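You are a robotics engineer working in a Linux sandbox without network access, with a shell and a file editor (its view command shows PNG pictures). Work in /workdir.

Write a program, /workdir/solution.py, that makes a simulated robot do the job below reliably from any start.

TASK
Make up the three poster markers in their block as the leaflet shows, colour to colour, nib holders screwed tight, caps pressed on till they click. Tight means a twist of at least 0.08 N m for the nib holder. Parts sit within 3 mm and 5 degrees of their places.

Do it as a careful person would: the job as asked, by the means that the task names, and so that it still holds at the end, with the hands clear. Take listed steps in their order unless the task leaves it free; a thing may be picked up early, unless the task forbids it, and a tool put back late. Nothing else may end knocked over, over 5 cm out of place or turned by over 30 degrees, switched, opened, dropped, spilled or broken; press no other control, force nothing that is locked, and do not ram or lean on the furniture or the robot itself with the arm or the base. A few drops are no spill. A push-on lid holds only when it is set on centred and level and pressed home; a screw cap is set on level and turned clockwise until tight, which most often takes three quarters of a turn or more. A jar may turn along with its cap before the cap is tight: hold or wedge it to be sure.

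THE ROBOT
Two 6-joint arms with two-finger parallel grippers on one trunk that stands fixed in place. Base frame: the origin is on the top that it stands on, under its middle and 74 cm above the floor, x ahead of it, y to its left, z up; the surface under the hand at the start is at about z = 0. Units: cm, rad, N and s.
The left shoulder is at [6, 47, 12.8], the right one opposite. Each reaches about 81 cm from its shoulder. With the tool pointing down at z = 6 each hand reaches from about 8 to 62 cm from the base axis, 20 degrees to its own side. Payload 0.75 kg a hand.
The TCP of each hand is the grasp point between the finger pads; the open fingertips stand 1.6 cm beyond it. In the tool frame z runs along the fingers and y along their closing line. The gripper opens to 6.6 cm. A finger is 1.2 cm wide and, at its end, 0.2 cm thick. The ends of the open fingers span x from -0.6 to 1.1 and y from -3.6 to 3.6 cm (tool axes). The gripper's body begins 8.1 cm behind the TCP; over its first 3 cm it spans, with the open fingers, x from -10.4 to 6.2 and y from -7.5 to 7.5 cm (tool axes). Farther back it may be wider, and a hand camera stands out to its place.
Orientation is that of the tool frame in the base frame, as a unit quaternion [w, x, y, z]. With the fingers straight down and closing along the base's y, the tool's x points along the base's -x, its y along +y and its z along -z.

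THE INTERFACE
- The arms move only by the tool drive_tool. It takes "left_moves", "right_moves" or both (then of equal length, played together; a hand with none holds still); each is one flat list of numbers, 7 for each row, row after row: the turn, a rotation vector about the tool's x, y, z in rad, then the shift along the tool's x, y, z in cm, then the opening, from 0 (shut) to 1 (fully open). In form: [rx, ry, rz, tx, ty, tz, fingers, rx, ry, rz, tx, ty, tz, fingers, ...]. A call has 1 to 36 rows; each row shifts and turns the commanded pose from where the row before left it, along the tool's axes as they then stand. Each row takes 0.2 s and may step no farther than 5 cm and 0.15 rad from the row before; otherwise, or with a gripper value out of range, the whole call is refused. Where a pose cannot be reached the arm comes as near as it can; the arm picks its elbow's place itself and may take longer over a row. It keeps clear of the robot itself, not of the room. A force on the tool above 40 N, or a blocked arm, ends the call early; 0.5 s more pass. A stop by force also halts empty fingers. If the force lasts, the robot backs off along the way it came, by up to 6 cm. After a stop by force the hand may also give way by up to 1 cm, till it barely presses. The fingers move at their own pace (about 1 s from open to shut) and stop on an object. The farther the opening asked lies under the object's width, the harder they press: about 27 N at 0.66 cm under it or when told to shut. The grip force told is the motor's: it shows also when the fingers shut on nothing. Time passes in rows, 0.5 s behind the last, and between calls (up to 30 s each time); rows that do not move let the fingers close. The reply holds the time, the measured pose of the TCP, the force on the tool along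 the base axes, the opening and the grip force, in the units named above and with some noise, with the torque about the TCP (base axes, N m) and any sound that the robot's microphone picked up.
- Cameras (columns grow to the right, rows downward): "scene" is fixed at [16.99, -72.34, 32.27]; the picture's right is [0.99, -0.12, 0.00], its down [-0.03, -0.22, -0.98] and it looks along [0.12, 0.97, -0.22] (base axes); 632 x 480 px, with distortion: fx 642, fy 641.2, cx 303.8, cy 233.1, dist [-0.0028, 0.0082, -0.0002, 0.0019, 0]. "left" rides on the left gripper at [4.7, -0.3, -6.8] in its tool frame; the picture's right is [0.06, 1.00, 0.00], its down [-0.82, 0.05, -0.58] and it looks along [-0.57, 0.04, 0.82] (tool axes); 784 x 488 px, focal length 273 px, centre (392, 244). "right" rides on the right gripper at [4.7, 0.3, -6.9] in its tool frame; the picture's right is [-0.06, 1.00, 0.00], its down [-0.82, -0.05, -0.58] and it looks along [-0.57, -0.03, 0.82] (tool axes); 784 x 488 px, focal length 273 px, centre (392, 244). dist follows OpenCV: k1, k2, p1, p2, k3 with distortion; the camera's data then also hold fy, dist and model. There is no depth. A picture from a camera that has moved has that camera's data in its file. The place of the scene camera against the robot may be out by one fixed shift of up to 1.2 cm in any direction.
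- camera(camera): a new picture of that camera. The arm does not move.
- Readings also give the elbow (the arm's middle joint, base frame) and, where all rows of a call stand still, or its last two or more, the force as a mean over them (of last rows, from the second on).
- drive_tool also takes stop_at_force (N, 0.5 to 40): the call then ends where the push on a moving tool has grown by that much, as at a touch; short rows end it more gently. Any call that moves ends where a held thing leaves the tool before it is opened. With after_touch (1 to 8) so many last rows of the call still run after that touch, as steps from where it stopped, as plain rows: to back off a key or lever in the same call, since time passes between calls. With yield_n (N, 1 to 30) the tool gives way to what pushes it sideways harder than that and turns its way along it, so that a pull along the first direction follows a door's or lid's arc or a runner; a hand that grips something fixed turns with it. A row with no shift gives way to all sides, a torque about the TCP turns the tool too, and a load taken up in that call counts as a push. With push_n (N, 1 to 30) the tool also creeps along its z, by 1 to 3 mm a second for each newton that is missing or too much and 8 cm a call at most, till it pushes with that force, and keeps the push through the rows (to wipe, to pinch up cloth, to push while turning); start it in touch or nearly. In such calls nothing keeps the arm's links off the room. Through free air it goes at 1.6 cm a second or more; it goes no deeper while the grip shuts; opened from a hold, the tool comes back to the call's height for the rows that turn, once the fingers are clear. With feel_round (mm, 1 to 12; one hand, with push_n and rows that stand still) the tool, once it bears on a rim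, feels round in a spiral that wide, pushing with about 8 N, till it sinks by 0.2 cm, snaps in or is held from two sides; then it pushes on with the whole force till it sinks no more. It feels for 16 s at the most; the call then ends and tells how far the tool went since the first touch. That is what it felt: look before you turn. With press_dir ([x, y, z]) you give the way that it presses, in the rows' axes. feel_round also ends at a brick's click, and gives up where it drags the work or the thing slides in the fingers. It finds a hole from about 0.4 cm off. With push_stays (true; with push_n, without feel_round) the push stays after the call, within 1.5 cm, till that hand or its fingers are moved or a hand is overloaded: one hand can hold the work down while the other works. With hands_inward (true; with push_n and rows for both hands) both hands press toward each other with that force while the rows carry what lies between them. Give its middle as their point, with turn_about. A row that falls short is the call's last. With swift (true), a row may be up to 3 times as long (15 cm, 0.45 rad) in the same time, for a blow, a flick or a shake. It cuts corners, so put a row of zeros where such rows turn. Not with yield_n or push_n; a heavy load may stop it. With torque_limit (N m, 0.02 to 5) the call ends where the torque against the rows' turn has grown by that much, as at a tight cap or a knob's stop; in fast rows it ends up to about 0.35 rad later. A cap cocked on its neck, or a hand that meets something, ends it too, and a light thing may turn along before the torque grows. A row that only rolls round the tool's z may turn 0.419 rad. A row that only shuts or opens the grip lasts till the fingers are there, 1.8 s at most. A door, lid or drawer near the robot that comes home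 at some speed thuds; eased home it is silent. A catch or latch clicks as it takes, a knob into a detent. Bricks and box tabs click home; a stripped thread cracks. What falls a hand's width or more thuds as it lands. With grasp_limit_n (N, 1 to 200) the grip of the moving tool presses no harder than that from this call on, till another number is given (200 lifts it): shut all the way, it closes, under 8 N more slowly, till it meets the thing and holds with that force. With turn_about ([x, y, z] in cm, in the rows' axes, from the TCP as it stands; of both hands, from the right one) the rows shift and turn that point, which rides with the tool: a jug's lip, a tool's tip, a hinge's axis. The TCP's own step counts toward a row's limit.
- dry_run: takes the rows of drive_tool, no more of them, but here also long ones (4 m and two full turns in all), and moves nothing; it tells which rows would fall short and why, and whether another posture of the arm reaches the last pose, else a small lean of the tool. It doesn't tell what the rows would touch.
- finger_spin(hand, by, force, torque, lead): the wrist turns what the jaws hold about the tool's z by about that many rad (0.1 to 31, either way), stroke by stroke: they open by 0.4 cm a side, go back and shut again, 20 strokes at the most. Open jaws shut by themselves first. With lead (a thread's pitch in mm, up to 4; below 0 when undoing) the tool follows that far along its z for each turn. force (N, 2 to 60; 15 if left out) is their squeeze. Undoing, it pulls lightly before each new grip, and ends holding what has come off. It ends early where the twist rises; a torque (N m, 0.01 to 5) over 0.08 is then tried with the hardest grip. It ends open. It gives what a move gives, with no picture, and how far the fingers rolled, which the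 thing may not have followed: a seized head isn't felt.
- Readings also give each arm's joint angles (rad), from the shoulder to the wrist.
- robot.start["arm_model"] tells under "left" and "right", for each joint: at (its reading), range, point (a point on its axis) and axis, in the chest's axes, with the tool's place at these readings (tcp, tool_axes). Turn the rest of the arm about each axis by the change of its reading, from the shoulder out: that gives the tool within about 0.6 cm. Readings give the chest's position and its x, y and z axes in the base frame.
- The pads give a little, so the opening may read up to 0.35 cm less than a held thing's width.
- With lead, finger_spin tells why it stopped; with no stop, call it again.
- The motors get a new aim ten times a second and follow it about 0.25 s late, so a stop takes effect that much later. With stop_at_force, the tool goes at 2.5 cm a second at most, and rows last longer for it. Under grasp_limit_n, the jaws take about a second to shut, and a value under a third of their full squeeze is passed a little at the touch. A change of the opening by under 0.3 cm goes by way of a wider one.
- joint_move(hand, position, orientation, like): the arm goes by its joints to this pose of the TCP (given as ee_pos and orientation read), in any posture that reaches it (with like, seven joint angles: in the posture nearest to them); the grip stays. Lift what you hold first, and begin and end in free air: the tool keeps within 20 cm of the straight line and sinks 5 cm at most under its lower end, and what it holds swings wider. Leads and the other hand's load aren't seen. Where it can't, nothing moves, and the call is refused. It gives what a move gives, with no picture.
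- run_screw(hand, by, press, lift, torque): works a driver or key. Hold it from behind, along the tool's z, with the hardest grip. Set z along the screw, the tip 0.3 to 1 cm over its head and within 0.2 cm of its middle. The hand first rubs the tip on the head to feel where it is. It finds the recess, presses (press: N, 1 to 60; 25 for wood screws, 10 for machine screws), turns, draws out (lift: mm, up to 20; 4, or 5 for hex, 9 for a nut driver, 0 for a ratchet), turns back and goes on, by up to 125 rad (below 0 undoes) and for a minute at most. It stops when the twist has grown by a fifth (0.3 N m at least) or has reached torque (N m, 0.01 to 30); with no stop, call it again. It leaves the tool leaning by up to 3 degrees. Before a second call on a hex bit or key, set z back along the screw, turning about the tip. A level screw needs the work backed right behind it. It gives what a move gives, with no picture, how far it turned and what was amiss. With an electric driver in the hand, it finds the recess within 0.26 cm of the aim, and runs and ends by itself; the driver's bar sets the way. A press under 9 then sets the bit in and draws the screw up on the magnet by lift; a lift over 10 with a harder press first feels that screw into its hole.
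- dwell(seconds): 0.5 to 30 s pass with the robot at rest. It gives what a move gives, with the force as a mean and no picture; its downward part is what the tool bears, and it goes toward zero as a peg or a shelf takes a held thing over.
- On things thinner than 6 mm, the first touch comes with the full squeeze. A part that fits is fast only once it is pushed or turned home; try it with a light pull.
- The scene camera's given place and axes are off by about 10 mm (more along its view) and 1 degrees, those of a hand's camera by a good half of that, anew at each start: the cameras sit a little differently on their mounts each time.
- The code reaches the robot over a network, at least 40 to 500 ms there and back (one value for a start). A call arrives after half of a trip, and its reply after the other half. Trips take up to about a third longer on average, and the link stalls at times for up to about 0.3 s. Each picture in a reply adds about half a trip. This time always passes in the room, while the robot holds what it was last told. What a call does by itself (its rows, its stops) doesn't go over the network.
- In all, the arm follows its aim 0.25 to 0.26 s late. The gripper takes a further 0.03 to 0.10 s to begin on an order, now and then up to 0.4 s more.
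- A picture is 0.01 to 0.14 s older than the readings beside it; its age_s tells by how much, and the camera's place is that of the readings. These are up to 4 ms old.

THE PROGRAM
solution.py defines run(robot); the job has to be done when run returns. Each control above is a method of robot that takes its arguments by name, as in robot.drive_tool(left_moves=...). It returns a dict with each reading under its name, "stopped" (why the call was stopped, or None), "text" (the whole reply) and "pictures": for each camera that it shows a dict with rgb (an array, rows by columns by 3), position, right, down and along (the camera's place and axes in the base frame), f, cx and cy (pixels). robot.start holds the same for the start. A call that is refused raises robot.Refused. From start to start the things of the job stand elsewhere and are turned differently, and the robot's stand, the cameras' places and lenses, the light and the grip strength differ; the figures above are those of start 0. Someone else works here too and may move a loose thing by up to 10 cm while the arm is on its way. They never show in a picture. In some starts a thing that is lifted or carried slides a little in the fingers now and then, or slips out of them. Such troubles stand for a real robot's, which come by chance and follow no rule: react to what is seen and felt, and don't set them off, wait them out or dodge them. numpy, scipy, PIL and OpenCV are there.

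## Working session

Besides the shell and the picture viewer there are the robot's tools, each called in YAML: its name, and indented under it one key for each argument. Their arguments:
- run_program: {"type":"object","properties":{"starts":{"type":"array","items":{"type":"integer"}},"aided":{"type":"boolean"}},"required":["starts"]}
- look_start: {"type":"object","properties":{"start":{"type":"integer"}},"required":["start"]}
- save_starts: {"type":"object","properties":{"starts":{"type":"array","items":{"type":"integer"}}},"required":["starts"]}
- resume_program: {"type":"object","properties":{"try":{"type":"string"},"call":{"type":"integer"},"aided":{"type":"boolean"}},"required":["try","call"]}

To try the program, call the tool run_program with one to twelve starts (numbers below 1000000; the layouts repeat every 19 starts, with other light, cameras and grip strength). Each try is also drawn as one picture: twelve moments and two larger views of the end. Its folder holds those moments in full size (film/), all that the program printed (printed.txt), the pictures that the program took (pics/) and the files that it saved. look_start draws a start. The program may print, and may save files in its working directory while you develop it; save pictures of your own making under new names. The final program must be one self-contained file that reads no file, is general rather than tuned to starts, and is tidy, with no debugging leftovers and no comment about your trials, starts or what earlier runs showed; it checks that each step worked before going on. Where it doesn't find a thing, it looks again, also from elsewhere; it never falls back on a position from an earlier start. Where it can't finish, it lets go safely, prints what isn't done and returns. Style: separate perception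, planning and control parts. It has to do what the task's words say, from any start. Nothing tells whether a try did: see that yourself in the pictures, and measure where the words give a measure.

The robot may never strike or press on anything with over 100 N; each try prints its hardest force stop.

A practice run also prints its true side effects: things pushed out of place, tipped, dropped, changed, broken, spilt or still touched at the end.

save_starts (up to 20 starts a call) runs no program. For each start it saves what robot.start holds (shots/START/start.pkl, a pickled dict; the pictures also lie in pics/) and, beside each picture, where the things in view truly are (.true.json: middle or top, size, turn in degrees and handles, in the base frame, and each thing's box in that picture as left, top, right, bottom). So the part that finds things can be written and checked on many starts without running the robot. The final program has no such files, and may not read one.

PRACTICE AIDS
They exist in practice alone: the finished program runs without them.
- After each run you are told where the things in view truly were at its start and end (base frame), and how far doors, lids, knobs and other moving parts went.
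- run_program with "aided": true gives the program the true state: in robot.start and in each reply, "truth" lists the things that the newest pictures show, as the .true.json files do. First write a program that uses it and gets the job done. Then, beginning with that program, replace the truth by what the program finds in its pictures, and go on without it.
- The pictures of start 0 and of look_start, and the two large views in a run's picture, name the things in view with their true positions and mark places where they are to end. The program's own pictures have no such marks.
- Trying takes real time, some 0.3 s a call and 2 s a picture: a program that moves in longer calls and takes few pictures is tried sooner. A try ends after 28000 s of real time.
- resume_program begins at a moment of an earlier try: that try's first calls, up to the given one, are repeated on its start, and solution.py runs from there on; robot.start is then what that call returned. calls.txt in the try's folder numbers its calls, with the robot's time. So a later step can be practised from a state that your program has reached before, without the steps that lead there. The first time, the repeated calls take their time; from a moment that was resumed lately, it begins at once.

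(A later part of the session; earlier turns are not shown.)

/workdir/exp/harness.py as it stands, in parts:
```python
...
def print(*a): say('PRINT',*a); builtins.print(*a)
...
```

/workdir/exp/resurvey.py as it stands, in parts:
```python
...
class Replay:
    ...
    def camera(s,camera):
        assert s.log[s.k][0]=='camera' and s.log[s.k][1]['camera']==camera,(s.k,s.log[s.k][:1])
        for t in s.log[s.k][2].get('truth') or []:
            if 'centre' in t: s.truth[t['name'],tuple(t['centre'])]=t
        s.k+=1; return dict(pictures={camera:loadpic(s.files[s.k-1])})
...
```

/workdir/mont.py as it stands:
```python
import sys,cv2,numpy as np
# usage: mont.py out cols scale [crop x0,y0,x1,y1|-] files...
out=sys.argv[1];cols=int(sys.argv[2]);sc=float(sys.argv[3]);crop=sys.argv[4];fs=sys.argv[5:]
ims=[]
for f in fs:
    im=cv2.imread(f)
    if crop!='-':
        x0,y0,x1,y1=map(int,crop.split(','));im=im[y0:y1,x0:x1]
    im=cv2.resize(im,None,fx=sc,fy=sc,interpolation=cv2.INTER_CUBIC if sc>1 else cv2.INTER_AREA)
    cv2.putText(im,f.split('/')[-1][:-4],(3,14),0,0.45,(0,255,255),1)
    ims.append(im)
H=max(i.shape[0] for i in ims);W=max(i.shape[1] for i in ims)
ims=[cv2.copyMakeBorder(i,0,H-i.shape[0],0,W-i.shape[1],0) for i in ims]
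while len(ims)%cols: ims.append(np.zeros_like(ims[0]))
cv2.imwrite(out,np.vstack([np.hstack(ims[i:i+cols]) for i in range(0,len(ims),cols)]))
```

View /workdir/view/a.png

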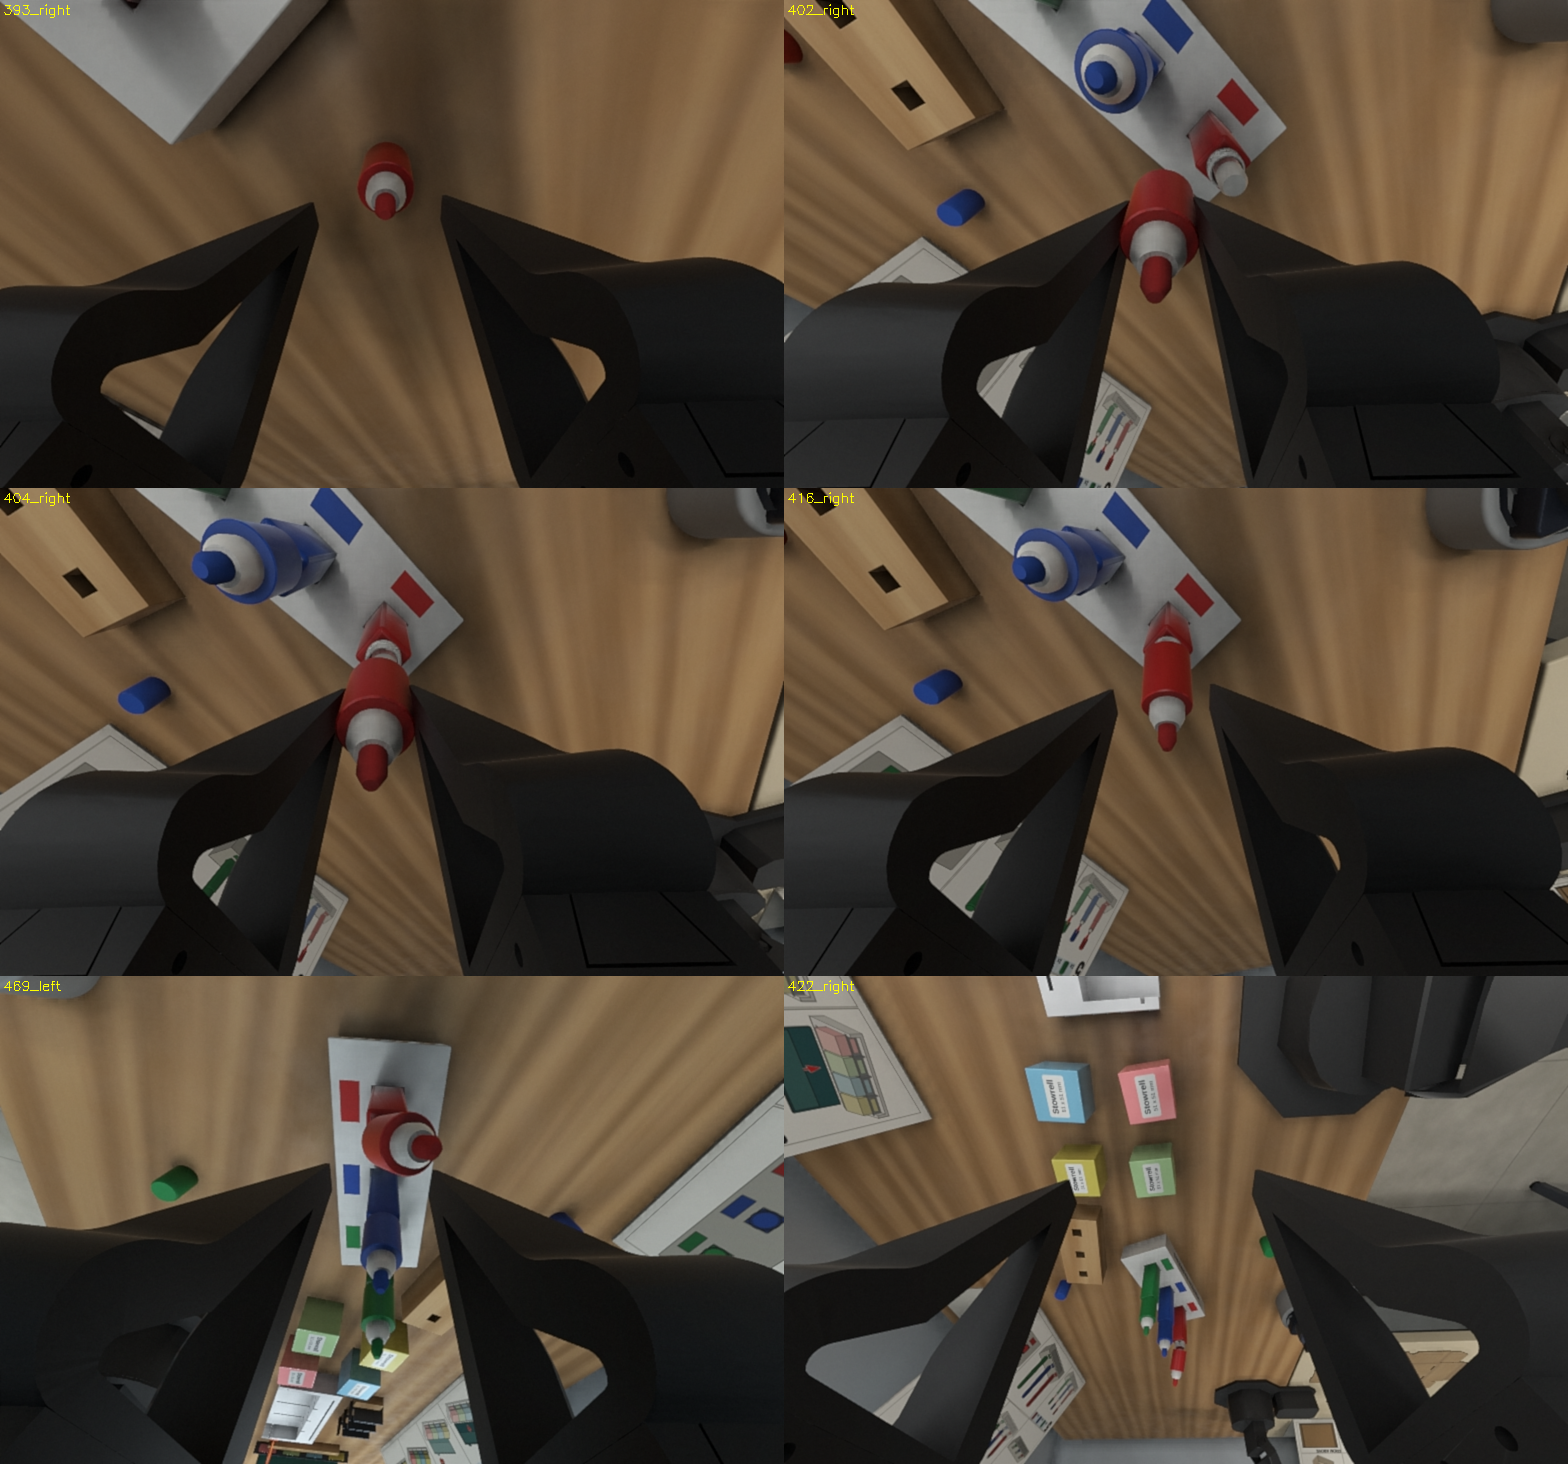

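```bash
cd /workdir && P=runs/050_start137/pics; ./py mont.py view/a.png 3 2 270,100,530,340 $P/245_right.png $P/247_right.png $P/257_right.png $P/320_left.png $P/323_left.png $P/334_left.png $P/402_right.png $P/404_right.png $P/416_right.png; cat $P/404_right.json; cat $P/416_right.json; cat $P/393_right.json; cat exp/harness.py; cat cfg.txt
```

```text
{"position": [22.85, -6.15, 23.19], "right": [-0.8541, 0.5196, 0.0224], "down": [0.4444, 0.7066, 0.5508], "along": [0.2703, 0.4803, -0.8344], "f": 272.8, "cx": 392.0, "cy": 244.0, "age_s": 0.046}{"position": [22.9, -6.45, 24.86], "right": [-0.8633, 0.5038, 0.0294], "down": [0.4352, 0.7136, 0.5489], "along": [0.2557, 0.4867, -0.8354], "f": 272.8, "cx": 392.0, "cy": 244.0, "age_s": 0.036}{"position": [19.6, 2.73, 13.39], "right": [-0.9307, 0.3648, 0.0264], "down": [0.3179, 0.7711, 0.5516], "along": [0.1808, 0.5218, -0.8337], "f": 272.8, "cx": 392.0, "cy": 244.0, "age_s": 0.039}

import pickle, time, os, copy, traceback, builtins
np.set_printoptions(precision=2, suppress=True, linewidth=220)
CFG=eval(open('/workdir/cfg.txt').read())
class Recorder:
    def __init__(self,robot,base=0):
        self.robot=robot; self.start=robot.start; self.Refused=robot.Refused; self.log=[]; self.base=base; self.t=0; self.truth=None
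    @property
    def n(self): return self.base+len(self.log)
    def __getattr__(self,name):
        def call(**kw):
            r=getattr(self.robot,name)(**kw)
            s=dict(r); s['pictures']={k:{a:b for a,b in p.items() if a!='rgb'} for k,p in r.get('pictures',{}).items()}
            self.log.append((name,kw,s)); self.t=r.get('time_s',self.t)
            if name=='camera': self.truth=r.get('truth')
            else:
                b=brief(r)
                if b: say('   <<',{k:v for k,v in kw.items() if 'moves' not in k and k!='press_dir'},b)
            return r
        return call
def brief(r): return ' | '.join(l for l in r['text'].split('\n') if l.strip() and not l.startswith(('left_','right_','chest','truth','time_s','left joints','right joints','stops so far')))[:300]
TXT=open('log.txt','w'); REC=None; VIEWS=[]
T0=time.time()
def say(*a): builtins.print('[%d %.0fs %.0f]'%(REC.n,REC.t,time.time()-T0),*a,file=TXT,flush=True)
def print(*a): say('PRINT',*a); builtins.print(*a)
def draw(v,items,name,s=1.5):
    im=cv2.resize(np.clip(v.image[:,:,::-1]*1.25,0,255).astype(np.uint8),None,fx=s,fy=s,interpolation=cv2.INTER_CUBIC)
    for P in items:
        for p in v.project(P):
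            q=(p+.5)*s-.5
            if np.abs(q).max()<1e4: cv2.circle(im,(int(round(q[0])),int(round(q[1]))),1,(0,255,255),-1)
    cv2.imwrite(name+'.jpg',im)
def near(p,r=2.5):
    return ' '.join('%s%s t%s'%(t['name'][-6:],t['centre'],t.get('tilt')) for t in REC.truth or [] if 'centre' in t and norm(np.array(t['centre'][:2])-p[:2])<r)
def logged(name):
    f=globals()[name]
    def g(view,*a,**k):
        r=f(view,*a,**k)
        if hasattr(view,'tag') and len(view.drawn)<4:
            if r is None: say(' ',name,'None'); draw(view,view.drawn,'f%03d'%view.tag)
            else:
                say(' ',name,r.x[:3],(r.x[3:]/DEG).round(1),'share %.2f n %d'%(r.share,r.count),*(['at',apply(r.pose,6*Z),near(r.pose[:3,3])] if name=='fit_marker' else []))
                view.drawn+=[apply(r.pose,m.points) for m in r.matches[:1]]; draw(view,view.drawn,'f%03d'%view.tag)
        return r
    globals()[name]=g
for _n in ('fit_loose','fit_held','fit_marker','fit_block'): logged(_n)
_paint=paint
def paint(view,part,room):
    r=_paint(view,part,room)
    if hasattr(view,'tag'): say('  paint',part,'%.2f %.2f'%r)
    return r
_pres=presence
def presence(view,part,room):
    r=_pres(view,part,room); say('  presence',part,'%.2f'%r); return r
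_look,_slide=Hands.look,Hands.slide
def look(self,arm):
    v=_look(self,arm); v.tag=REC.n; v.drawn=[]; v.truth=REC.truth
    VIEWS.append(dict(n=REC.n,side=arm.side,camera=v.camera,tool=arm.tool,width=arm.width,balance=arm.balance,tint=arm.table_tint,held=arm.held and arm.held.key,grasp=arm.grasp,block=self.scene.block,slots=self.scene.slots,holder=self.scene.holder,parts={k:(p.frame,p.placed) for k,p in self.scene.parts.items()},tools=[a.tool for a in self.arms]))
    return v
def slide(self,arm,goal,*a,**k):
    try: _slide(self,arm,goal,*a,**k)
    finally: say('  slide',arm.side[0],goal[:3,3],'err',arm.tool[:3,3]-goal[:3,3],(rotvec(arm.tool@inv(goal))/DEG).round(1),'F',np.array(arm.reply[arm.side + "_wrist_force"]),'w',arm.width,'q2 %.2f'%arm.q[2])
Hands.look,Hands.slide=look,slide
_plan=Job.plan
def plan(self,part):
    t=time.process_time(); cost,moves=_plan(self,part)
    say('PLAN',part,part.middle,' > '.join('%s%d%s/%.1f'%(a.grip.arm.side[0],a.grip.tilt,'f'*a.grip.flipped,a.grip.height)+('' if b.part[2,2]>.5 else '_') for a,b in moves or []),'cost %.1f'%cost,'%.0fs'%(time.process_time()-t)); return cost,moves
Job.plan=plan
def traced(cls,name,before=None,after=None):
    f=getattr(cls,name)
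    def g(self,*a,**k):
        if before: before(self,*a)
        r=f(self,*a,**k)
        if after: after(self,r,*a)
        return r
    setattr(cls,name,g)
traced(Job,'bring',lambda s,p: snapshot(s))
traced(Job,'get_clear',lambda s,a: a is s.busy and snapshot(s))
traced(Job,'screw',lambda s,p: (snapshot(s),say('SCREW',p)),lambda s,r,p: say('SCREWED',p,'%.2f'%s.turns[p.colour]))
traced(Job,'press',lambda s,p: (snapshot(s),say('PRESS',p)))
traced(Job,'search',lambda s: say('SEARCH',s.scene.missing()),lambda s,r: say('SEARCHED',s.scene.missing(),[(str(p),p.middle.round(1).tolist(),p.upright,round(p.score,1)) for p in s.scene.parts.values() if not p.placed]))
traced(Screwing,'stroke',None,lambda s,r,t,p: say('  stroke',r,p.__name__,s.index,len(s.path),'%.2f'%s.hands.turns[s.nib.colour],s.arm.tool[:3,3],'T',np.array(s.idle_twists[-12:])))
traced(Fitting,'insert',lambda s: say('ENTER',s.part))
traced(Fitting,'enter',None,lambda s,r,b: say('ENTERED' if r else 'BLOCKED',s.part,s.foot))
traced(Fitting,'lower',None,lambda s,r,b: say('LOWERED' if r else 'STUCK',s.part,s.foot))
traced(Hands,'travel',None,lambda s,r,a,g: say('  travel',a.side[0],'err',a.tool[:3,3]-(g if g.ndim==2 else a.chain.forward(g))[:3,3]))
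traced(Arm,'push',None,lambda s,r,f: say('  push',f,s.tool[:3,3],s.force))
traced(Arm,'grip',None,lambda s,r,w,*a: w==0 and say('  shut',s.width,s.reply[s.side+'_grasp_force']))
def gid(job,g): return g and (g.kind,min(range(len(job.grips[g.kind])),key=lambda i:(lambda h:(h.arm is not g.arm,h.flipped!=g.flipped,abs(h.tilt-g.tilt)+5*abs(h.height-g.height)))(job.grips[g.kind][i])))
def snapshot(job,**extra):
    def arm(a): return {k:v for k,v in a.__dict__.items() if k not in('robot','chain','held','hold')}|dict(held=a.held and a.held.key,hold=gid(job,a.hold))
    S=job.scene
    d=dict(start={k:v for k,v in job.robot.start.items()},arms=[arm(a) for a in job.arms],scene={k:v for k,v in S.__dict__.items() if k!='parts'},
           parts={k:{a:b for a,b in p.__dict__.items() if a!='shape'} for k,p in S.parts.items()},extra=extra,turns=job.turns,busy=job.arms.index(job.busy),
           failed={k:[gid(job,g) for g in v] for k,v in job.failed.items()})
    if REC.base==0 and not os.path.exists('start.pkl'): pickle.dump(d['start'],open('start.pkl','wb'))
    d['start']={k:({c:{a:(b[:2,:2] if a=='rgb' else b) for a,b in p.items()} for c,p in v.items()} if k=='pictures' else v) for k,v in d['start'].items()}
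    pickle.dump(d,open('state_%d.pkl'%REC.n,'wb')); say('SNAP')
def restore(job,d):
    job.scene.__dict__.update(d['scene']); job.extra=d['extra']; job.turns.update(d.get('turns',{})); job.busy=job.arms[d.get('busy',0)]
    for k,p in d['parts'].items(): job.scene.parts[k]=Part(*k,p['frame']); job.scene.parts[k].__dict__.update(p)
    for a,s in zip(job.arms,d['arms']): a.__dict__.update(s); a.held=a.held and job.scene.parts[a.held]; a.hold=a.hold and job.grips[a.hold[0]][a.hold[1]]
    for k,v in d.get('failed',{}).items(): job.failed[k]=[job.grips[a][b] for a,b in v]
def begin(robot):
    global REC
    if not CFG.get('resume'):
        REC=Recorder(robot); return Job(REC)
    run,n=CFG['resume']; d=pickle.load(open('/workdir/runs/%s/state_%d.pkl'%(run,n),'rb'))
    REC=Recorder(robot,n); REC.start=d['start']; job=Job(REC); restore(job,d)
    return job
class Stop(Exception): pass
def limit(s,a):
    s.nset=getattr(s,'nset',0)+1
    if s.nset>CFG.get('setbacks',99): raise Stop()
traced(Job,'search',lambda s: limit(s,0))
def experiment(job):
    if CFG.get('recover'): job.get_clear(job.busy); job.search()
    job.carry_out()
def run(robot):
    job=begin(robot)
    try: experiment(job)
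    except Exception: say(traceback.format_exc()[-900:]); builtins.print('EXC')
    finally: pickle.dump(dict(start=REC.start,log=REC.log,views=VIEWS,base=REC.base),open('rec.pkl','wb'))
{'setbacks':12,'drop':('barrel','cartridge','nib holder','cap'),'ndrop':4}
```

View /workdir/view/a.png

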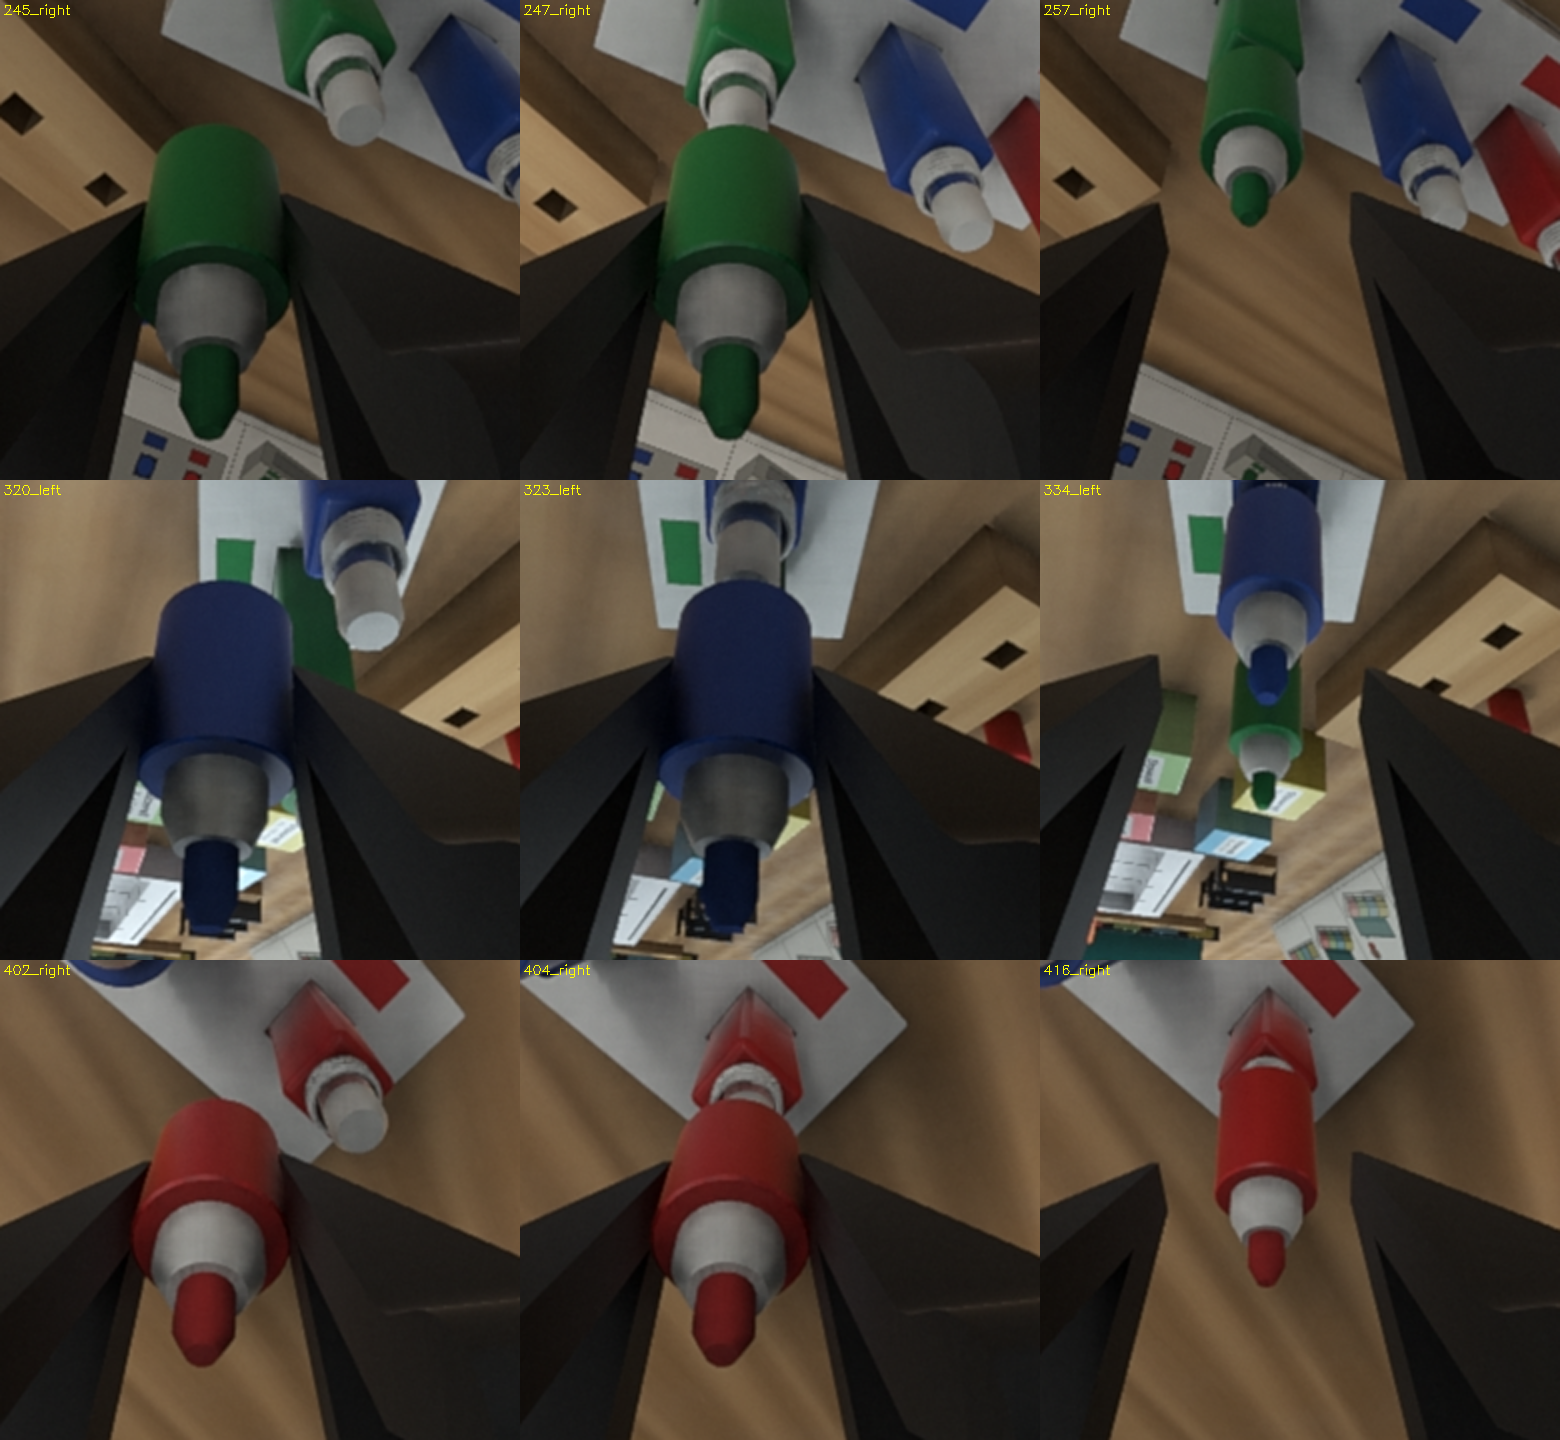

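```bash
cd /workdir
cat > solution.py <<'E'
import numpy as np
def run(robot):
    s=robot.start
    print({k:s[k] for k in s if k.startswith('right_')})
    r=robot.camera(camera='right')
    for t in r['truth']:
        if 'centre' in t and np.hypot(t['centre'][0]-24.7,t['centre'][1]+2.1)<3: print(t)
E
```

```text
(no output)
```

resume_program:
  try: "050_start137"
  call: 362
  aided: true

```text
start 137: the program ran to its end; ended at 665 s after 1 calls; force stops 0; side effects: poster nib red is still touched; picture: runs/051_start137/film.png
truly, at the start (base frame, cm): marker block middle [26.7, -7.9, 1.7], turned -71.0 degrees; marker barrel middle [37.8, 34.5, 1.1], turned -73.0 degrees; ink cartridge middle [39.9, -18.0, 6.4], turned -99.0 degrees; marker barrel middle [34.2, 11.0, 1.1], turned -55.0 degrees; ink cartridge middle [39.2, -22.4, 6.4], turned -99.0 degrees; marker barrel middle [19.5, 14.3, 1.1], turned -63.0 degrees; ink cartridge middle [40.6, -13.5, 6.4], turned -99.0 degrees; nib holder middle [20.4, 7.2, 2.7], turned 99.0 degrees; marker cap middle [47.9, -21.2, 1.6], turned 86.0 degrees; nib holder middle [35.3, 17.9, 2.7], turned 9.0 degrees; marker cap middle [46.7, -6.9, 1.6], turned 52.0 degrees; nib holder middle [39.8, 3.9, 2.7], turned 59.0 degrees; marker cap middle [9.2, -16.1, 1.6], turned 25.0 degrees; cartridge holder middle [39.9, -18.0, 2.0], turned -99.0 degrees; memo cube middle [26.5, -31.5, 2.5], turned -87.0 degrees; memo cube middle [36.0, -32.0, 2.5], turned -94.0 degrees
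truly, at the end (base frame, cm): marker block middle [26.7, -7.9, 1.7], turned -71.0 degrees; marker barrel middle [24.7, -2.1, 5.9], turned 109.0 degrees; ink cartridge middle [24.6, -2.1, 7.0], turned -81.0 degrees; marker barrel middle [26.7, -7.9, 5.9], turned -73.0 degrees; ink cartridge middle [26.6, -8.0, 7.0], turned -81.0 degrees; marker barrel middle [28.6, -13.8, 5.9], turned -164.0 degrees; ink cartridge middle [28.6, -13.9, 7.0], turned -96.0 degrees; nib holder middle [24.6, -2.0, 15.5], turned 89.0 degrees; marker cap middle [47.9, -21.2, 1.6], turned 86.0 degrees; nib holder middle [26.7, -7.9, 12.7], turned -68.0 degrees; marker cap middle [46.7, -6.9, 1.6], turned 52.0 degrees; nib holder middle [28.6, -13.8, 12.7], turned 50.0 degrees; marker cap middle [9.2, -16.1, 1.6], turned 25.0 degrees; cartridge holder middle [39.6, -18.2, 2.0], turned -99.0 degrees; memo cube middle [26.5, -31.5, 2.5], turned -87.0 degrees; memo cube middle [36.0, -32.0, 2.5], turned -94.0 degrees
{'right_ee_pos': [24.95, -2.09, 15.43], 'right_orientation': [-0.016, -0.521, 0.853, 0.008], 'right_wrist_force': [0.1, 0.5, -0.9], 'right_wrist_torque': [0.21, -0.03, 0.02], 'right_gripper_width': 2.26, 'right_grasp_force': 33.0, 'right_joint angles': [1.157, 0.478, 0.0, 1.136, 0.033, 1.545, 0.059], 'right_elbow': [13.71, -29.5, 36.7]}
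{'name': 'marker barrel', 'centre': [24.7, -2.1, 5.9], 'size': [2.2, 2.2, 10.2], 'yaw': 109.0, 'tilt': 0, 'foot_top_z': [0.8, 11.0]}
{'name': 'ink cartridge', 'centre': [24.6, -2.1, 7.0], 'size': [1.3, 1.3, 11.5], 'yaw': -81.0, 'tilt': 0, 'foot_top_z': [1.2, 12.7]}
{'name': 'nib holder', 'centre': [24.6, -2.0, 15.5], 'size': [2.4, 2.4, 5.3], 'yaw': 89.0, 'tilt': 1, 'foot_top_z': [12.9, 18.2]}
```

resume_program:
  try: "050_start137"
  call: 366
  aided: true

```text
start 137: the program ran to its end; ended at 672 s after 1 calls; force stops 0; side effects: poster nib red is still touched; picture: runs/052_start137/film.png
truly, at the start (base frame, cm): marker block middle [26.7, -7.9, 1.7], turned -71.0 degrees; marker barrel middle [37.8, 34.5, 1.1], turned -73.0 degrees; ink cartridge middle [39.9, -18.0, 6.4], turned -99.0 degrees; marker barrel middle [34.2, 11.0, 1.1], turned -55.0 degrees; ink cartridge middle [39.2, -22.4, 6.4], turned -99.0 degrees; marker barrel middle [19.5, 14.3, 1.1], turned -63.0 degrees; ink cartridge middle [40.6, -13.5, 6.4], turned -99.0 degrees; nib holder middle [20.4, 7.2, 2.7], turned 99.0 degrees; marker cap middle [47.9, -21.2, 1.6], turned 86.0 degrees; nib holder middle [35.3, 17.9, 2.7], turned 9.0 degrees; marker cap middle [46.7, -6.9, 1.6], turned 52.0 degrees; nib holder middle [39.8, 3.9, 2.7], turned 59.0 degrees; marker cap middle [9.2, -16.1, 1.6], turned 25.0 degrees; cartridge holder middle [39.9, -18.0, 2.0], turned -99.0 degrees; memo cube middle [26.5, -31.5, 2.5], turned -87.0 degrees; memo cube middle [36.0, -32.0, 2.5], turned -94.0 degrees
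truly, at the end (base frame, cm): marker block middle [26.7, -7.9, 1.7], turned -71.0 degrees; marker barrel middle [24.7, -2.1, 5.9], turned 109.0 degrees; marker barrel middle [26.7, -7.9, 5.9], turned -73.0 degrees; marker barrel middle [28.6, -13.8, 5.9], turned -164.0 degrees; nib holder middle [24.9, -1.9, 14.1], turned 89.0 degrees; marker cap middle [47.9, -21.2, 1.6], turned 86.0 degrees; nib holder middle [26.7, -7.9, 12.7], turned -68.0 degrees; marker cap middle [46.7, -6.9, 1.6], turned 52.0 degrees; marker cap middle [9.2, -16.1, 1.6], turned 25.0 degrees; cartridge holder middle [39.6, -18.2, 2.0], turned -99.0 degrees; memo cube middle [26.5, -31.5, 2.5], turned -87.0 degrees; memo cube middle [36.0, -32.0, 2.5], turned -94.0 degrees; memo cube middle [26.0, -41.0, 2.5], turned -85.0 degrees; marker leaflet middle [63.4, 14.5, 13.3], turned -89.0 degrees; memo cube middle [35.5, -41.5, 2.5], turned -96.0 degrees
{'right_ee_pos': [25.08, -2.2, 13.99], 'right_orientation': [-0.017, -0.519, 0.854, 0.007], 'right_wrist_force': [-1.3, -1.6, 1.7], 'right_wrist_torque': [0.13, -0.13, 0.0], 'right_gripper_width': 2.24, 'right_grasp_force': 33.0, 'right_joint angles': [1.155, 0.483, 0.0, 1.178, 0.031, 1.503, 0.061], 'right_elbow': [13.81, -29.4, 36.6]}
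{'name': 'marker barrel', 'centre': [24.7, -2.1, 5.9], 'size': [2.2, 2.2, 10.2], 'yaw': 109.0, 'tilt': 1, 'foot_top_z': [0.8, 11.0]}
{'name': 'nib holder', 'centre': [24.9, -1.9, 14.1], 'size': [2.4, 2.4, 5.3], 'yaw': 89.0, 'tilt': 10, 'foot_top_z': [11.2, 17.0]}
```

resume_program:
  try: "050_start137"
  call: 367
  aided: true

```text
start 137: the program ran to its end; ended at 674 s after 1 calls; force stops 0; side effects: poster nib red is still touched; picture: runs/053_start137/film.png
truly, at the start (base frame, cm): marker block middle [26.7, -7.9, 1.7], turned -71.0 degrees; marker barrel middle [37.8, 34.5, 1.1], turned -73.0 degrees; ink cartridge middle [39.9, -18.0, 6.4], turned -99.0 degrees; marker barrel middle [34.2, 11.0, 1.1], turned -55.0 degrees; ink cartridge middle [39.2, -22.4, 6.4], turned -99.0 degrees; marker barrel middle [19.5, 14.3, 1.1], turned -63.0 degrees; ink cartridge middle [40.6, -13.5, 6.4], turned -99.0 degrees; nib holder middle [20.4, 7.2, 2.7], turned 99.0 degrees; marker cap middle [47.9, -21.2, 1.6], turned 86.0 degrees; nib holder middle [35.3, 17.9, 2.7], turned 9.0 degrees; marker cap middle [46.7, -6.9, 1.6], turned 52.0 degrees; nib holder middle [39.8, 3.9, 2.7], turned 59.0 degrees; marker cap middle [9.2, -16.1, 1.6], turned 25.0 degrees; cartridge holder middle [39.9, -18.0, 2.0], turned -99.0 degrees; memo cube middle [26.5, -31.5, 2.5], turned -87.0 degrees; memo cube middle [36.0, -32.0, 2.5], turned -94.0 degrees
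truly, at the end (base frame, cm): marker block middle [26.7, -7.9, 1.7], turned -71.0 degrees; marker barrel middle [24.7, -2.1, 5.9], turned 109.0 degrees; marker barrel middle [26.7, -7.9, 5.9], turned -73.0 degrees; marker barrel middle [28.6, -13.8, 5.9], turned -164.0 degrees; nib holder middle [25.1, -1.5, 13.9], turned 88.0 degrees; marker cap middle [47.9, -21.2, 1.6], turned 86.0 degrees; nib holder middle [26.7, -7.9, 12.7], turned -68.0 degrees; marker cap middle [46.7, -6.9, 1.6], turned 52.0 degrees; marker cap middle [9.2, -16.1, 1.6], turned 25.0 degrees; cartridge holder middle [39.6, -18.2, 2.0], turned -99.0 degrees; memo cube middle [26.5, -31.5, 2.5], turned -87.0 degrees; memo cube middle [36.0, -32.0, 2.5], turned -94.0 degrees; memo cube middle [26.0, -41.0, 2.5], turned -85.0 degrees; marker leaflet middle [63.4, 14.5, 13.3], turned -89.0 degrees; memo cube middle [35.5, -41.5, 2.5], turned -96.0 degrees
{'right_ee_pos': [25.14, -2.1, 13.82], 'right_orientation': [-0.01, -0.521, 0.853, 0.012], 'right_wrist_force': [3.9, 9.8, 13.2], 'right_wrist_torque': [-0.24, 0.06, 0.04], 'right_gripper_width': 2.24, 'right_grasp_force': 33.0, 'right_joint angles': [1.155, 0.475, 0.0, 1.197, 0.031, 1.473, 0.056], 'right_elbow': [13.71, -29.6, 36.8]}
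{'name': 'marker barrel', 'centre': [24.7, -2.1, 5.9], 'size': [2.2, 2.2, 10.2], 'yaw': 109.0, 'tilt': 0, 'foot_top_z': [0.8, 11.0]}
{'name': 'nib holder', 'centre': [25.1, -1.5, 13.9], 'size': [2.4, 2.4, 5.3], 'yaw': 88.0, 'tilt': 20, 'foot_top_z': [10.8, 16.9]}
```

resume_program:
  try: "050_start137"
  call: 363
  aided: true

```text
start 137: the program ran to its end; ended at 667 s after 1 calls; force stops 0; side effects: poster nib red is still touched; picture: runs/054_start137/film.png
truly, at the start (base frame, cm): marker block middle [26.7, -7.9, 1.7], turned -71.0 degrees; marker barrel middle [37.8, 34.5, 1.1], turned -73.0 degrees; ink cartridge middle [39.9, -18.0, 6.4], turned -99.0 degrees; marker barrel middle [34.2, 11.0, 1.1], turned -55.0 degrees; ink cartridge middle [39.2, -22.4, 6.4], turned -99.0 degrees; marker barrel middle [19.5, 14.3, 1.1], turned -63.0 degrees; ink cartridge middle [40.6, -13.5, 6.4], turned -99.0 degrees; nib holder middle [20.4, 7.2, 2.7], turned 99.0 degrees; marker cap middle [47.9, -21.2, 1.6], turned 86.0 degrees; nib holder middle [35.3, 17.9, 2.7], turned 9.0 degrees; marker cap middle [46.7, -6.9, 1.6], turned 52.0 degrees; nib holder middle [39.8, 3.9, 2.7], turned 59.0 degrees; marker cap middle [9.2, -16.1, 1.6], turned 25.0 degrees; cartridge holder middle [39.9, -18.0, 2.0], turned -99.0 degrees; memo cube middle [26.5, -31.5, 2.5], turned -87.0 degrees; memo cube middle [36.0, -32.0, 2.5], turned -94.0 degrees
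truly, at the end (base frame, cm): marker block middle [26.7, -7.9, 1.7], turned -71.0 degrees; marker barrel middle [24.7, -2.1, 5.9], turned 109.0 degrees; marker barrel middle [26.7, -7.9, 5.9], turned -73.0 degrees; marker barrel middle [28.6, -13.8, 5.9], turned -164.0 degrees; nib holder middle [24.8, -1.9, 14.6], turned 89.0 degrees; marker cap middle [47.9, -21.2, 1.6], turned 86.0 degrees; nib holder middle [26.7, -7.9, 12.7], turned -68.0 degrees; marker cap middle [46.7, -6.9, 1.6], turned 52.0 degrees; marker cap middle [9.2, -16.1, 1.6], turned 25.0 degrees; cartridge holder middle [39.6, -18.2, 2.0], turned -99.0 degrees; memo cube middle [26.5, -31.5, 2.5], turned -87.0 degrees; memo cube middle [36.0, -32.0, 2.5], turned -94.0 degrees; memo cube middle [26.0, -41.0, 2.5], turned -85.0 degrees; marker leaflet middle [63.4, 14.5, 13.3], turned -89.0 degrees; memo cube middle [35.5, -41.5, 2.5], turned -96.0 degrees
{'right_ee_pos': [25.12, -2.02, 14.49], 'right_orientation': [-0.014, -0.521, 0.853, 0.007], 'right_wrist_force': [1.8, 4.8, 1.3], 'right_wrist_torque': [0.03, -0.09, 0.02], 'right_gripper_width': 2.26, 'right_grasp_force': 33.0, 'right_joint angles': [1.157, 0.485, 0.0, 1.157, 0.028, 1.515, 0.059], 'right_elbow': [13.71, -29.4, 36.6]}
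{'name': 'marker barrel', 'centre': [24.7, -2.1, 5.9], 'size': [2.2, 2.2, 10.2], 'yaw': 109.0, 'tilt': 0, 'foot_top_z': [0.8, 11.0]}
{'name': 'nib holder', 'centre': [24.8, -1.9, 14.6], 'size': [2.4, 2.4, 5.3], 'yaw': 89.0, 'tilt': 0, 'foot_top_z': [11.9, 17.2]}
```

resume_program:
  try: "050_start137"
  call: 364
  aided: true

```text
start 137: the program ran to its end; ended at 669 s after 1 calls; force stops 0; side effects: poster nib red is still touched; picture: runs/055_start137/film.png
truly, at the start (base frame, cm): marker block middle [26.7, -7.9, 1.7], turned -71.0 degrees; marker barrel middle [37.8, 34.5, 1.1], turned -73.0 degrees; ink cartridge middle [39.9, -18.0, 6.4], turned -99.0 degrees; marker barrel middle [34.2, 11.0, 1.1], turned -55.0 degrees; ink cartridge middle [39.2, -22.4, 6.4], turned -99.0 degrees; marker barrel middle [19.5, 14.3, 1.1], turned -63.0 degrees; ink cartridge middle [40.6, -13.5, 6.4], turned -99.0 degrees; nib holder middle [20.4, 7.2, 2.7], turned 99.0 degrees; marker cap middle [47.9, -21.2, 1.6], turned 86.0 degrees; nib holder middle [35.3, 17.9, 2.7], turned 9.0 degrees; marker cap middle [46.7, -6.9, 1.6], turned 52.0 degrees; nib holder middle [39.8, 3.9, 2.7], turned 59.0 degrees; marker cap middle [9.2, -16.1, 1.6], turned 25.0 degrees; cartridge holder middle [39.9, -18.0, 2.0], turned -99.0 degrees; memo cube middle [26.5, -31.5, 2.5], turned -87.0 degrees; memo cube middle [36.0, -32.0, 2.5], turned -94.0 degrees
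truly, at the end (base frame, cm): marker block middle [26.7, -7.9, 1.7], turned -71.0 degrees; marker barrel middle [24.7, -2.1, 5.9], turned 109.0 degrees; marker barrel middle [26.7, -7.9, 5.9], turned -73.0 degrees; marker barrel middle [28.6, -13.8, 5.9], turned -164.0 degrees; nib holder middle [24.7, -1.9, 14.2], turned 89.0 degrees; marker cap middle [47.9, -21.2, 1.6], turned 86.0 degrees; nib holder middle [26.7, -7.9, 12.7], turned -68.0 degrees; marker cap middle [46.7, -6.9, 1.6], turned 52.0 degrees; marker cap middle [9.2, -16.1, 1.6], turned 25.0 degrees; cartridge holder middle [39.6, -18.2, 2.0], turned -99.0 degrees; memo cube middle [26.5, -31.5, 2.5], turned -87.0 degrees; memo cube middle [36.0, -32.0, 2.5], turned -94.0 degrees; memo cube middle [26.0, -41.0, 2.5], turned -85.0 degrees; marker leaflet middle [63.4, 14.5, 13.3], turned -89.0 degrees; memo cube middle [35.5, -41.5, 2.5], turned -96.0 degrees
{'right_ee_pos': [25.05, -1.97, 14.15], 'right_orientation': [-0.013, -0.52, 0.854, 0.01], 'right_wrist_force': [4.2, 11.3, 7.9], 'right_wrist_torque': [-0.25, 0.05, 0.0], 'right_gripper_width': 2.26, 'right_grasp_force': 33.0, 'right_joint angles': [1.157, 0.483, 0.0, 1.171, 0.031, 1.499, 0.059], 'right_elbow': [13.71, -29.4, 36.6]}
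{'name': 'marker barrel', 'centre': [24.7, -2.1, 5.9], 'size': [2.2, 2.2, 10.2], 'yaw': 109.0, 'tilt': 0, 'foot_top_z': [0.8, 11.0]}
{'name': 'nib holder', 'centre': [24.7, -1.9, 14.2], 'size': [2.4, 2.4, 5.3], 'yaw': 89.0, 'tilt': 1, 'foot_top_z': [11.6, 16.9]}
```

resume_program:
  try: "050_start137"
  call: 365
  aided: true

```text
start 137: the program ran to its end; ended at 670 s after 1 calls; force stops 0; side effects: poster nib red is still touched; picture: runs/056_start137/film.png
truly, at the start (base frame, cm): marker block middle [26.7, -7.9, 1.7], turned -71.0 degrees; marker barrel middle [37.8, 34.5, 1.1], turned -73.0 degrees; ink cartridge middle [39.9, -18.0, 6.4], turned -99.0 degrees; marker barrel middle [34.2, 11.0, 1.1], turned -55.0 degrees; ink cartridge middle [39.2, -22.4, 6.4], turned -99.0 degrees; marker barrel middle [19.5, 14.3, 1.1], turned -63.0 degrees; ink cartridge middle [40.6, -13.5, 6.4], turned -99.0 degrees; nib holder middle [20.4, 7.2, 2.7], turned 99.0 degrees; marker cap middle [47.9, -21.2, 1.6], turned 86.0 degrees; nib holder middle [35.3, 17.9, 2.7], turned 9.0 degrees; marker cap middle [46.7, -6.9, 1.6], turned 52.0 degrees; nib holder middle [39.8, 3.9, 2.7], turned 59.0 degrees; marker cap middle [9.2, -16.1, 1.6], turned 25.0 degrees; cartridge holder middle [39.9, -18.0, 2.0], turned -99.0 degrees; memo cube middle [26.5, -31.5, 2.5], turned -87.0 degrees; memo cube middle [36.0, -32.0, 2.5], turned -94.0 degrees
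truly, at the end (base frame, cm): marker block middle [26.7, -7.9, 1.7], turned -71.0 degrees; marker barrel middle [24.7, -2.1, 5.9], turned 109.0 degrees; marker barrel middle [26.7, -7.9, 5.9], turned -73.0 degrees; marker barrel middle [28.6, -13.8, 5.9], turned -164.0 degrees; nib holder middle [24.8, -1.8, 14.1], turned 89.0 degrees; marker cap middle [47.9, -21.2, 1.6], turned 86.0 degrees; nib holder middle [26.7, -7.9, 12.7], turned -68.0 degrees; marker cap middle [46.7, -6.9, 1.6], turned 52.0 degrees; marker cap middle [9.2, -16.1, 1.6], turned 25.0 degrees; cartridge holder middle [39.6, -18.2, 2.0], turned -99.0 degrees; memo cube middle [26.5, -31.5, 2.5], turned -87.0 degrees; memo cube middle [36.0, -32.0, 2.5], turned -94.0 degrees; memo cube middle [26.0, -41.0, 2.5], turned -85.0 degrees; marker leaflet middle [63.4, 14.5, 13.3], turned -89.0 degrees; memo cube middle [35.5, -41.5, 2.5], turned -96.0 degrees
{'right_ee_pos': [25.07, -2.1, 14.02], 'right_orientation': [-0.015, -0.521, 0.853, 0.008], 'right_wrist_force': [-0.5, -0.1, 2.3], 'right_wrist_torque': [0.14, -0.11, 0.01], 'right_gripper_width': 2.24, 'right_grasp_force': 33.0, 'right_joint angles': [1.155, 0.483, 0.0, 1.176, 0.031, 1.499, 0.058], 'right_elbow': [13.71, -29.4, 36.6]}
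{'name': 'marker barrel', 'centre': [24.7, -2.1, 5.9], 'size': [2.2, 2.2, 10.2], 'yaw': 109.0, 'tilt': 0, 'foot_top_z': [0.8, 11.0]}
{'name': 'nib holder', 'centre': [24.8, -1.8, 14.1], 'size': [2.4, 2.4, 5.3], 'yaw': 89.0, 'tilt': 8, 'foot_top_z': [11.3, 17.0]}
```

```bash
cd /workdir; ./py mont.py view/a.png 3 2 270,100,530,340 runs/05[1-6]_start137/pics/*_right.png; ls runs/05[1-6]_start137/pics/; cat exp/off.py
```

```text
runs/051_start137/pics/:
409_right.json
409_right.png

runs/052_start137/pics/:
414_right.json
414_right.png

runs/053_start137/pics/:
416_right.json
416_right.png

runs/054_start137/pics/:
411_right.json
411_right.png

runs/055_start137/pics/:
412_right.json
412_right.png

runs/056_start137/pics/:
413_right.json
413_right.png
# offline loading of snapshots and views
from dev import *
import dev
class Fake:
    Refused=Exception
def load(run,n):
    d=pickle.load(open('/workdir/runs/%s/state_%d.pkl'%(run,n),'rb'))
    R=Fake(); R.start=d['start']; job=Job(R); job.scene.__dict__.update(d['scene']); job.busy=job.arms[d.get('busy',0)]
    for k,p in d['parts'].items(): job.scene.parts[k]=Part(*k,p['frame']); job.scene.parts[k].__dict__.update(p)
    for a,s in zip(job.arms,d['arms']): a.__dict__.update(s); a.held=a.held and job.scene.parts[a.held]; a.hold=a.hold and job.grips[a.hold[0]][a.hold[1]]
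    return job
def views_of(run):
    D=pickle.load(open('/workdir/runs/%s/rec.pkl'%run,'rb')); fs=sorted((f for f in glob.glob('/workdir/runs/%s/pics/*.png'%run) if '/000_' not in f),key=lambda f:int(f.split('/')[-1].split('_')[0]))
    cams=[i+D['base']+1 for i,e in enumerate(D['log']) if e[0]=='camera']; fs=fs[-len(cams):]
    for V in D['views']:
        V['file']=fs[cams.index(V['n'])]; V['truth']=D['log'][V['n']-D['base']-1][2].get('truth')
    return D['views']
def setup(V):
    v=View(loadpic(V['file']),V['camera'],V['balance'],V['tint']); v.hidden=v.fingers=v.cover(finger_hulls(V['width']),V['tool'])
    S=Scene([solid(pose((0,0,-50)),(1,1,1))]); S.block=V['block']; S.slots=V['slots']; S.holder=V['holder']
    for k,(f,pl) in V['parts'].items(): S.parts[k]=Part(*k,f); S.parts[k].placed=pl
    held=V['held'] and S.parts[V['held']]
    if held: v.hidden=v.fingers|v.cover(held.shape.hulls(),V['tool']@V['grasp'])
    return v,S,held
def true_near(V,name,p,r=2.5):
    c=[t for t in V['truth'] or [] if name in t['name'] and 'centre' in t and norm(np.array(t['centre'])-p)<r]
    return min(c,key=lambda t:norm(np.array(t['centre'])-p)) if c else None
def draw(v,fits,name,s=1.5):
    im=cv2.resize(np.clip(v.image[:,:,::-1]*1.25,0,255).astype(np.uint8),None,fx=s,fy=s,interpolation=cv2.INTER_CUBIC)
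    for f in fits:
        for p in v.project(apply(f.pose,f.matches[0].points)):
            q=(p+.5)*s-.5
            if np.abs(q).max()<1e4: cv2.circle(im,(int(round(q[0])),int(round(q[1]))),1,(0,255,255),-1)
    cv2.imwrite(name,im)
def search_views(run,a,b,job):
    D=pickle.load(open('/workdir/runs/%s/rec.pkl'%run,'rb')); fs=sorted((f for f in glob.glob('/workdir/runs/%s/pics/*.png'%run) if '/000_' not in f),key=lambda f:int(f.split('/')[-1].split('_')[0]))
    cams=[i+1 for i,e in enumerate(D['log']) if e[0]=='camera']; fs=fs[-len(cams):]; out=[]
    for n,f in zip(cams,fs):
        if a<n+D['base']<=b:
            side=D['log'][n-1][1]['camera']; arm=job.arms[side=='right']; arm.read([e[2] for e in D['log'][:n] if e[0]!='camera'][-1])
            out.append(Shot(arm,loadpic(f)).view())
    return out
```

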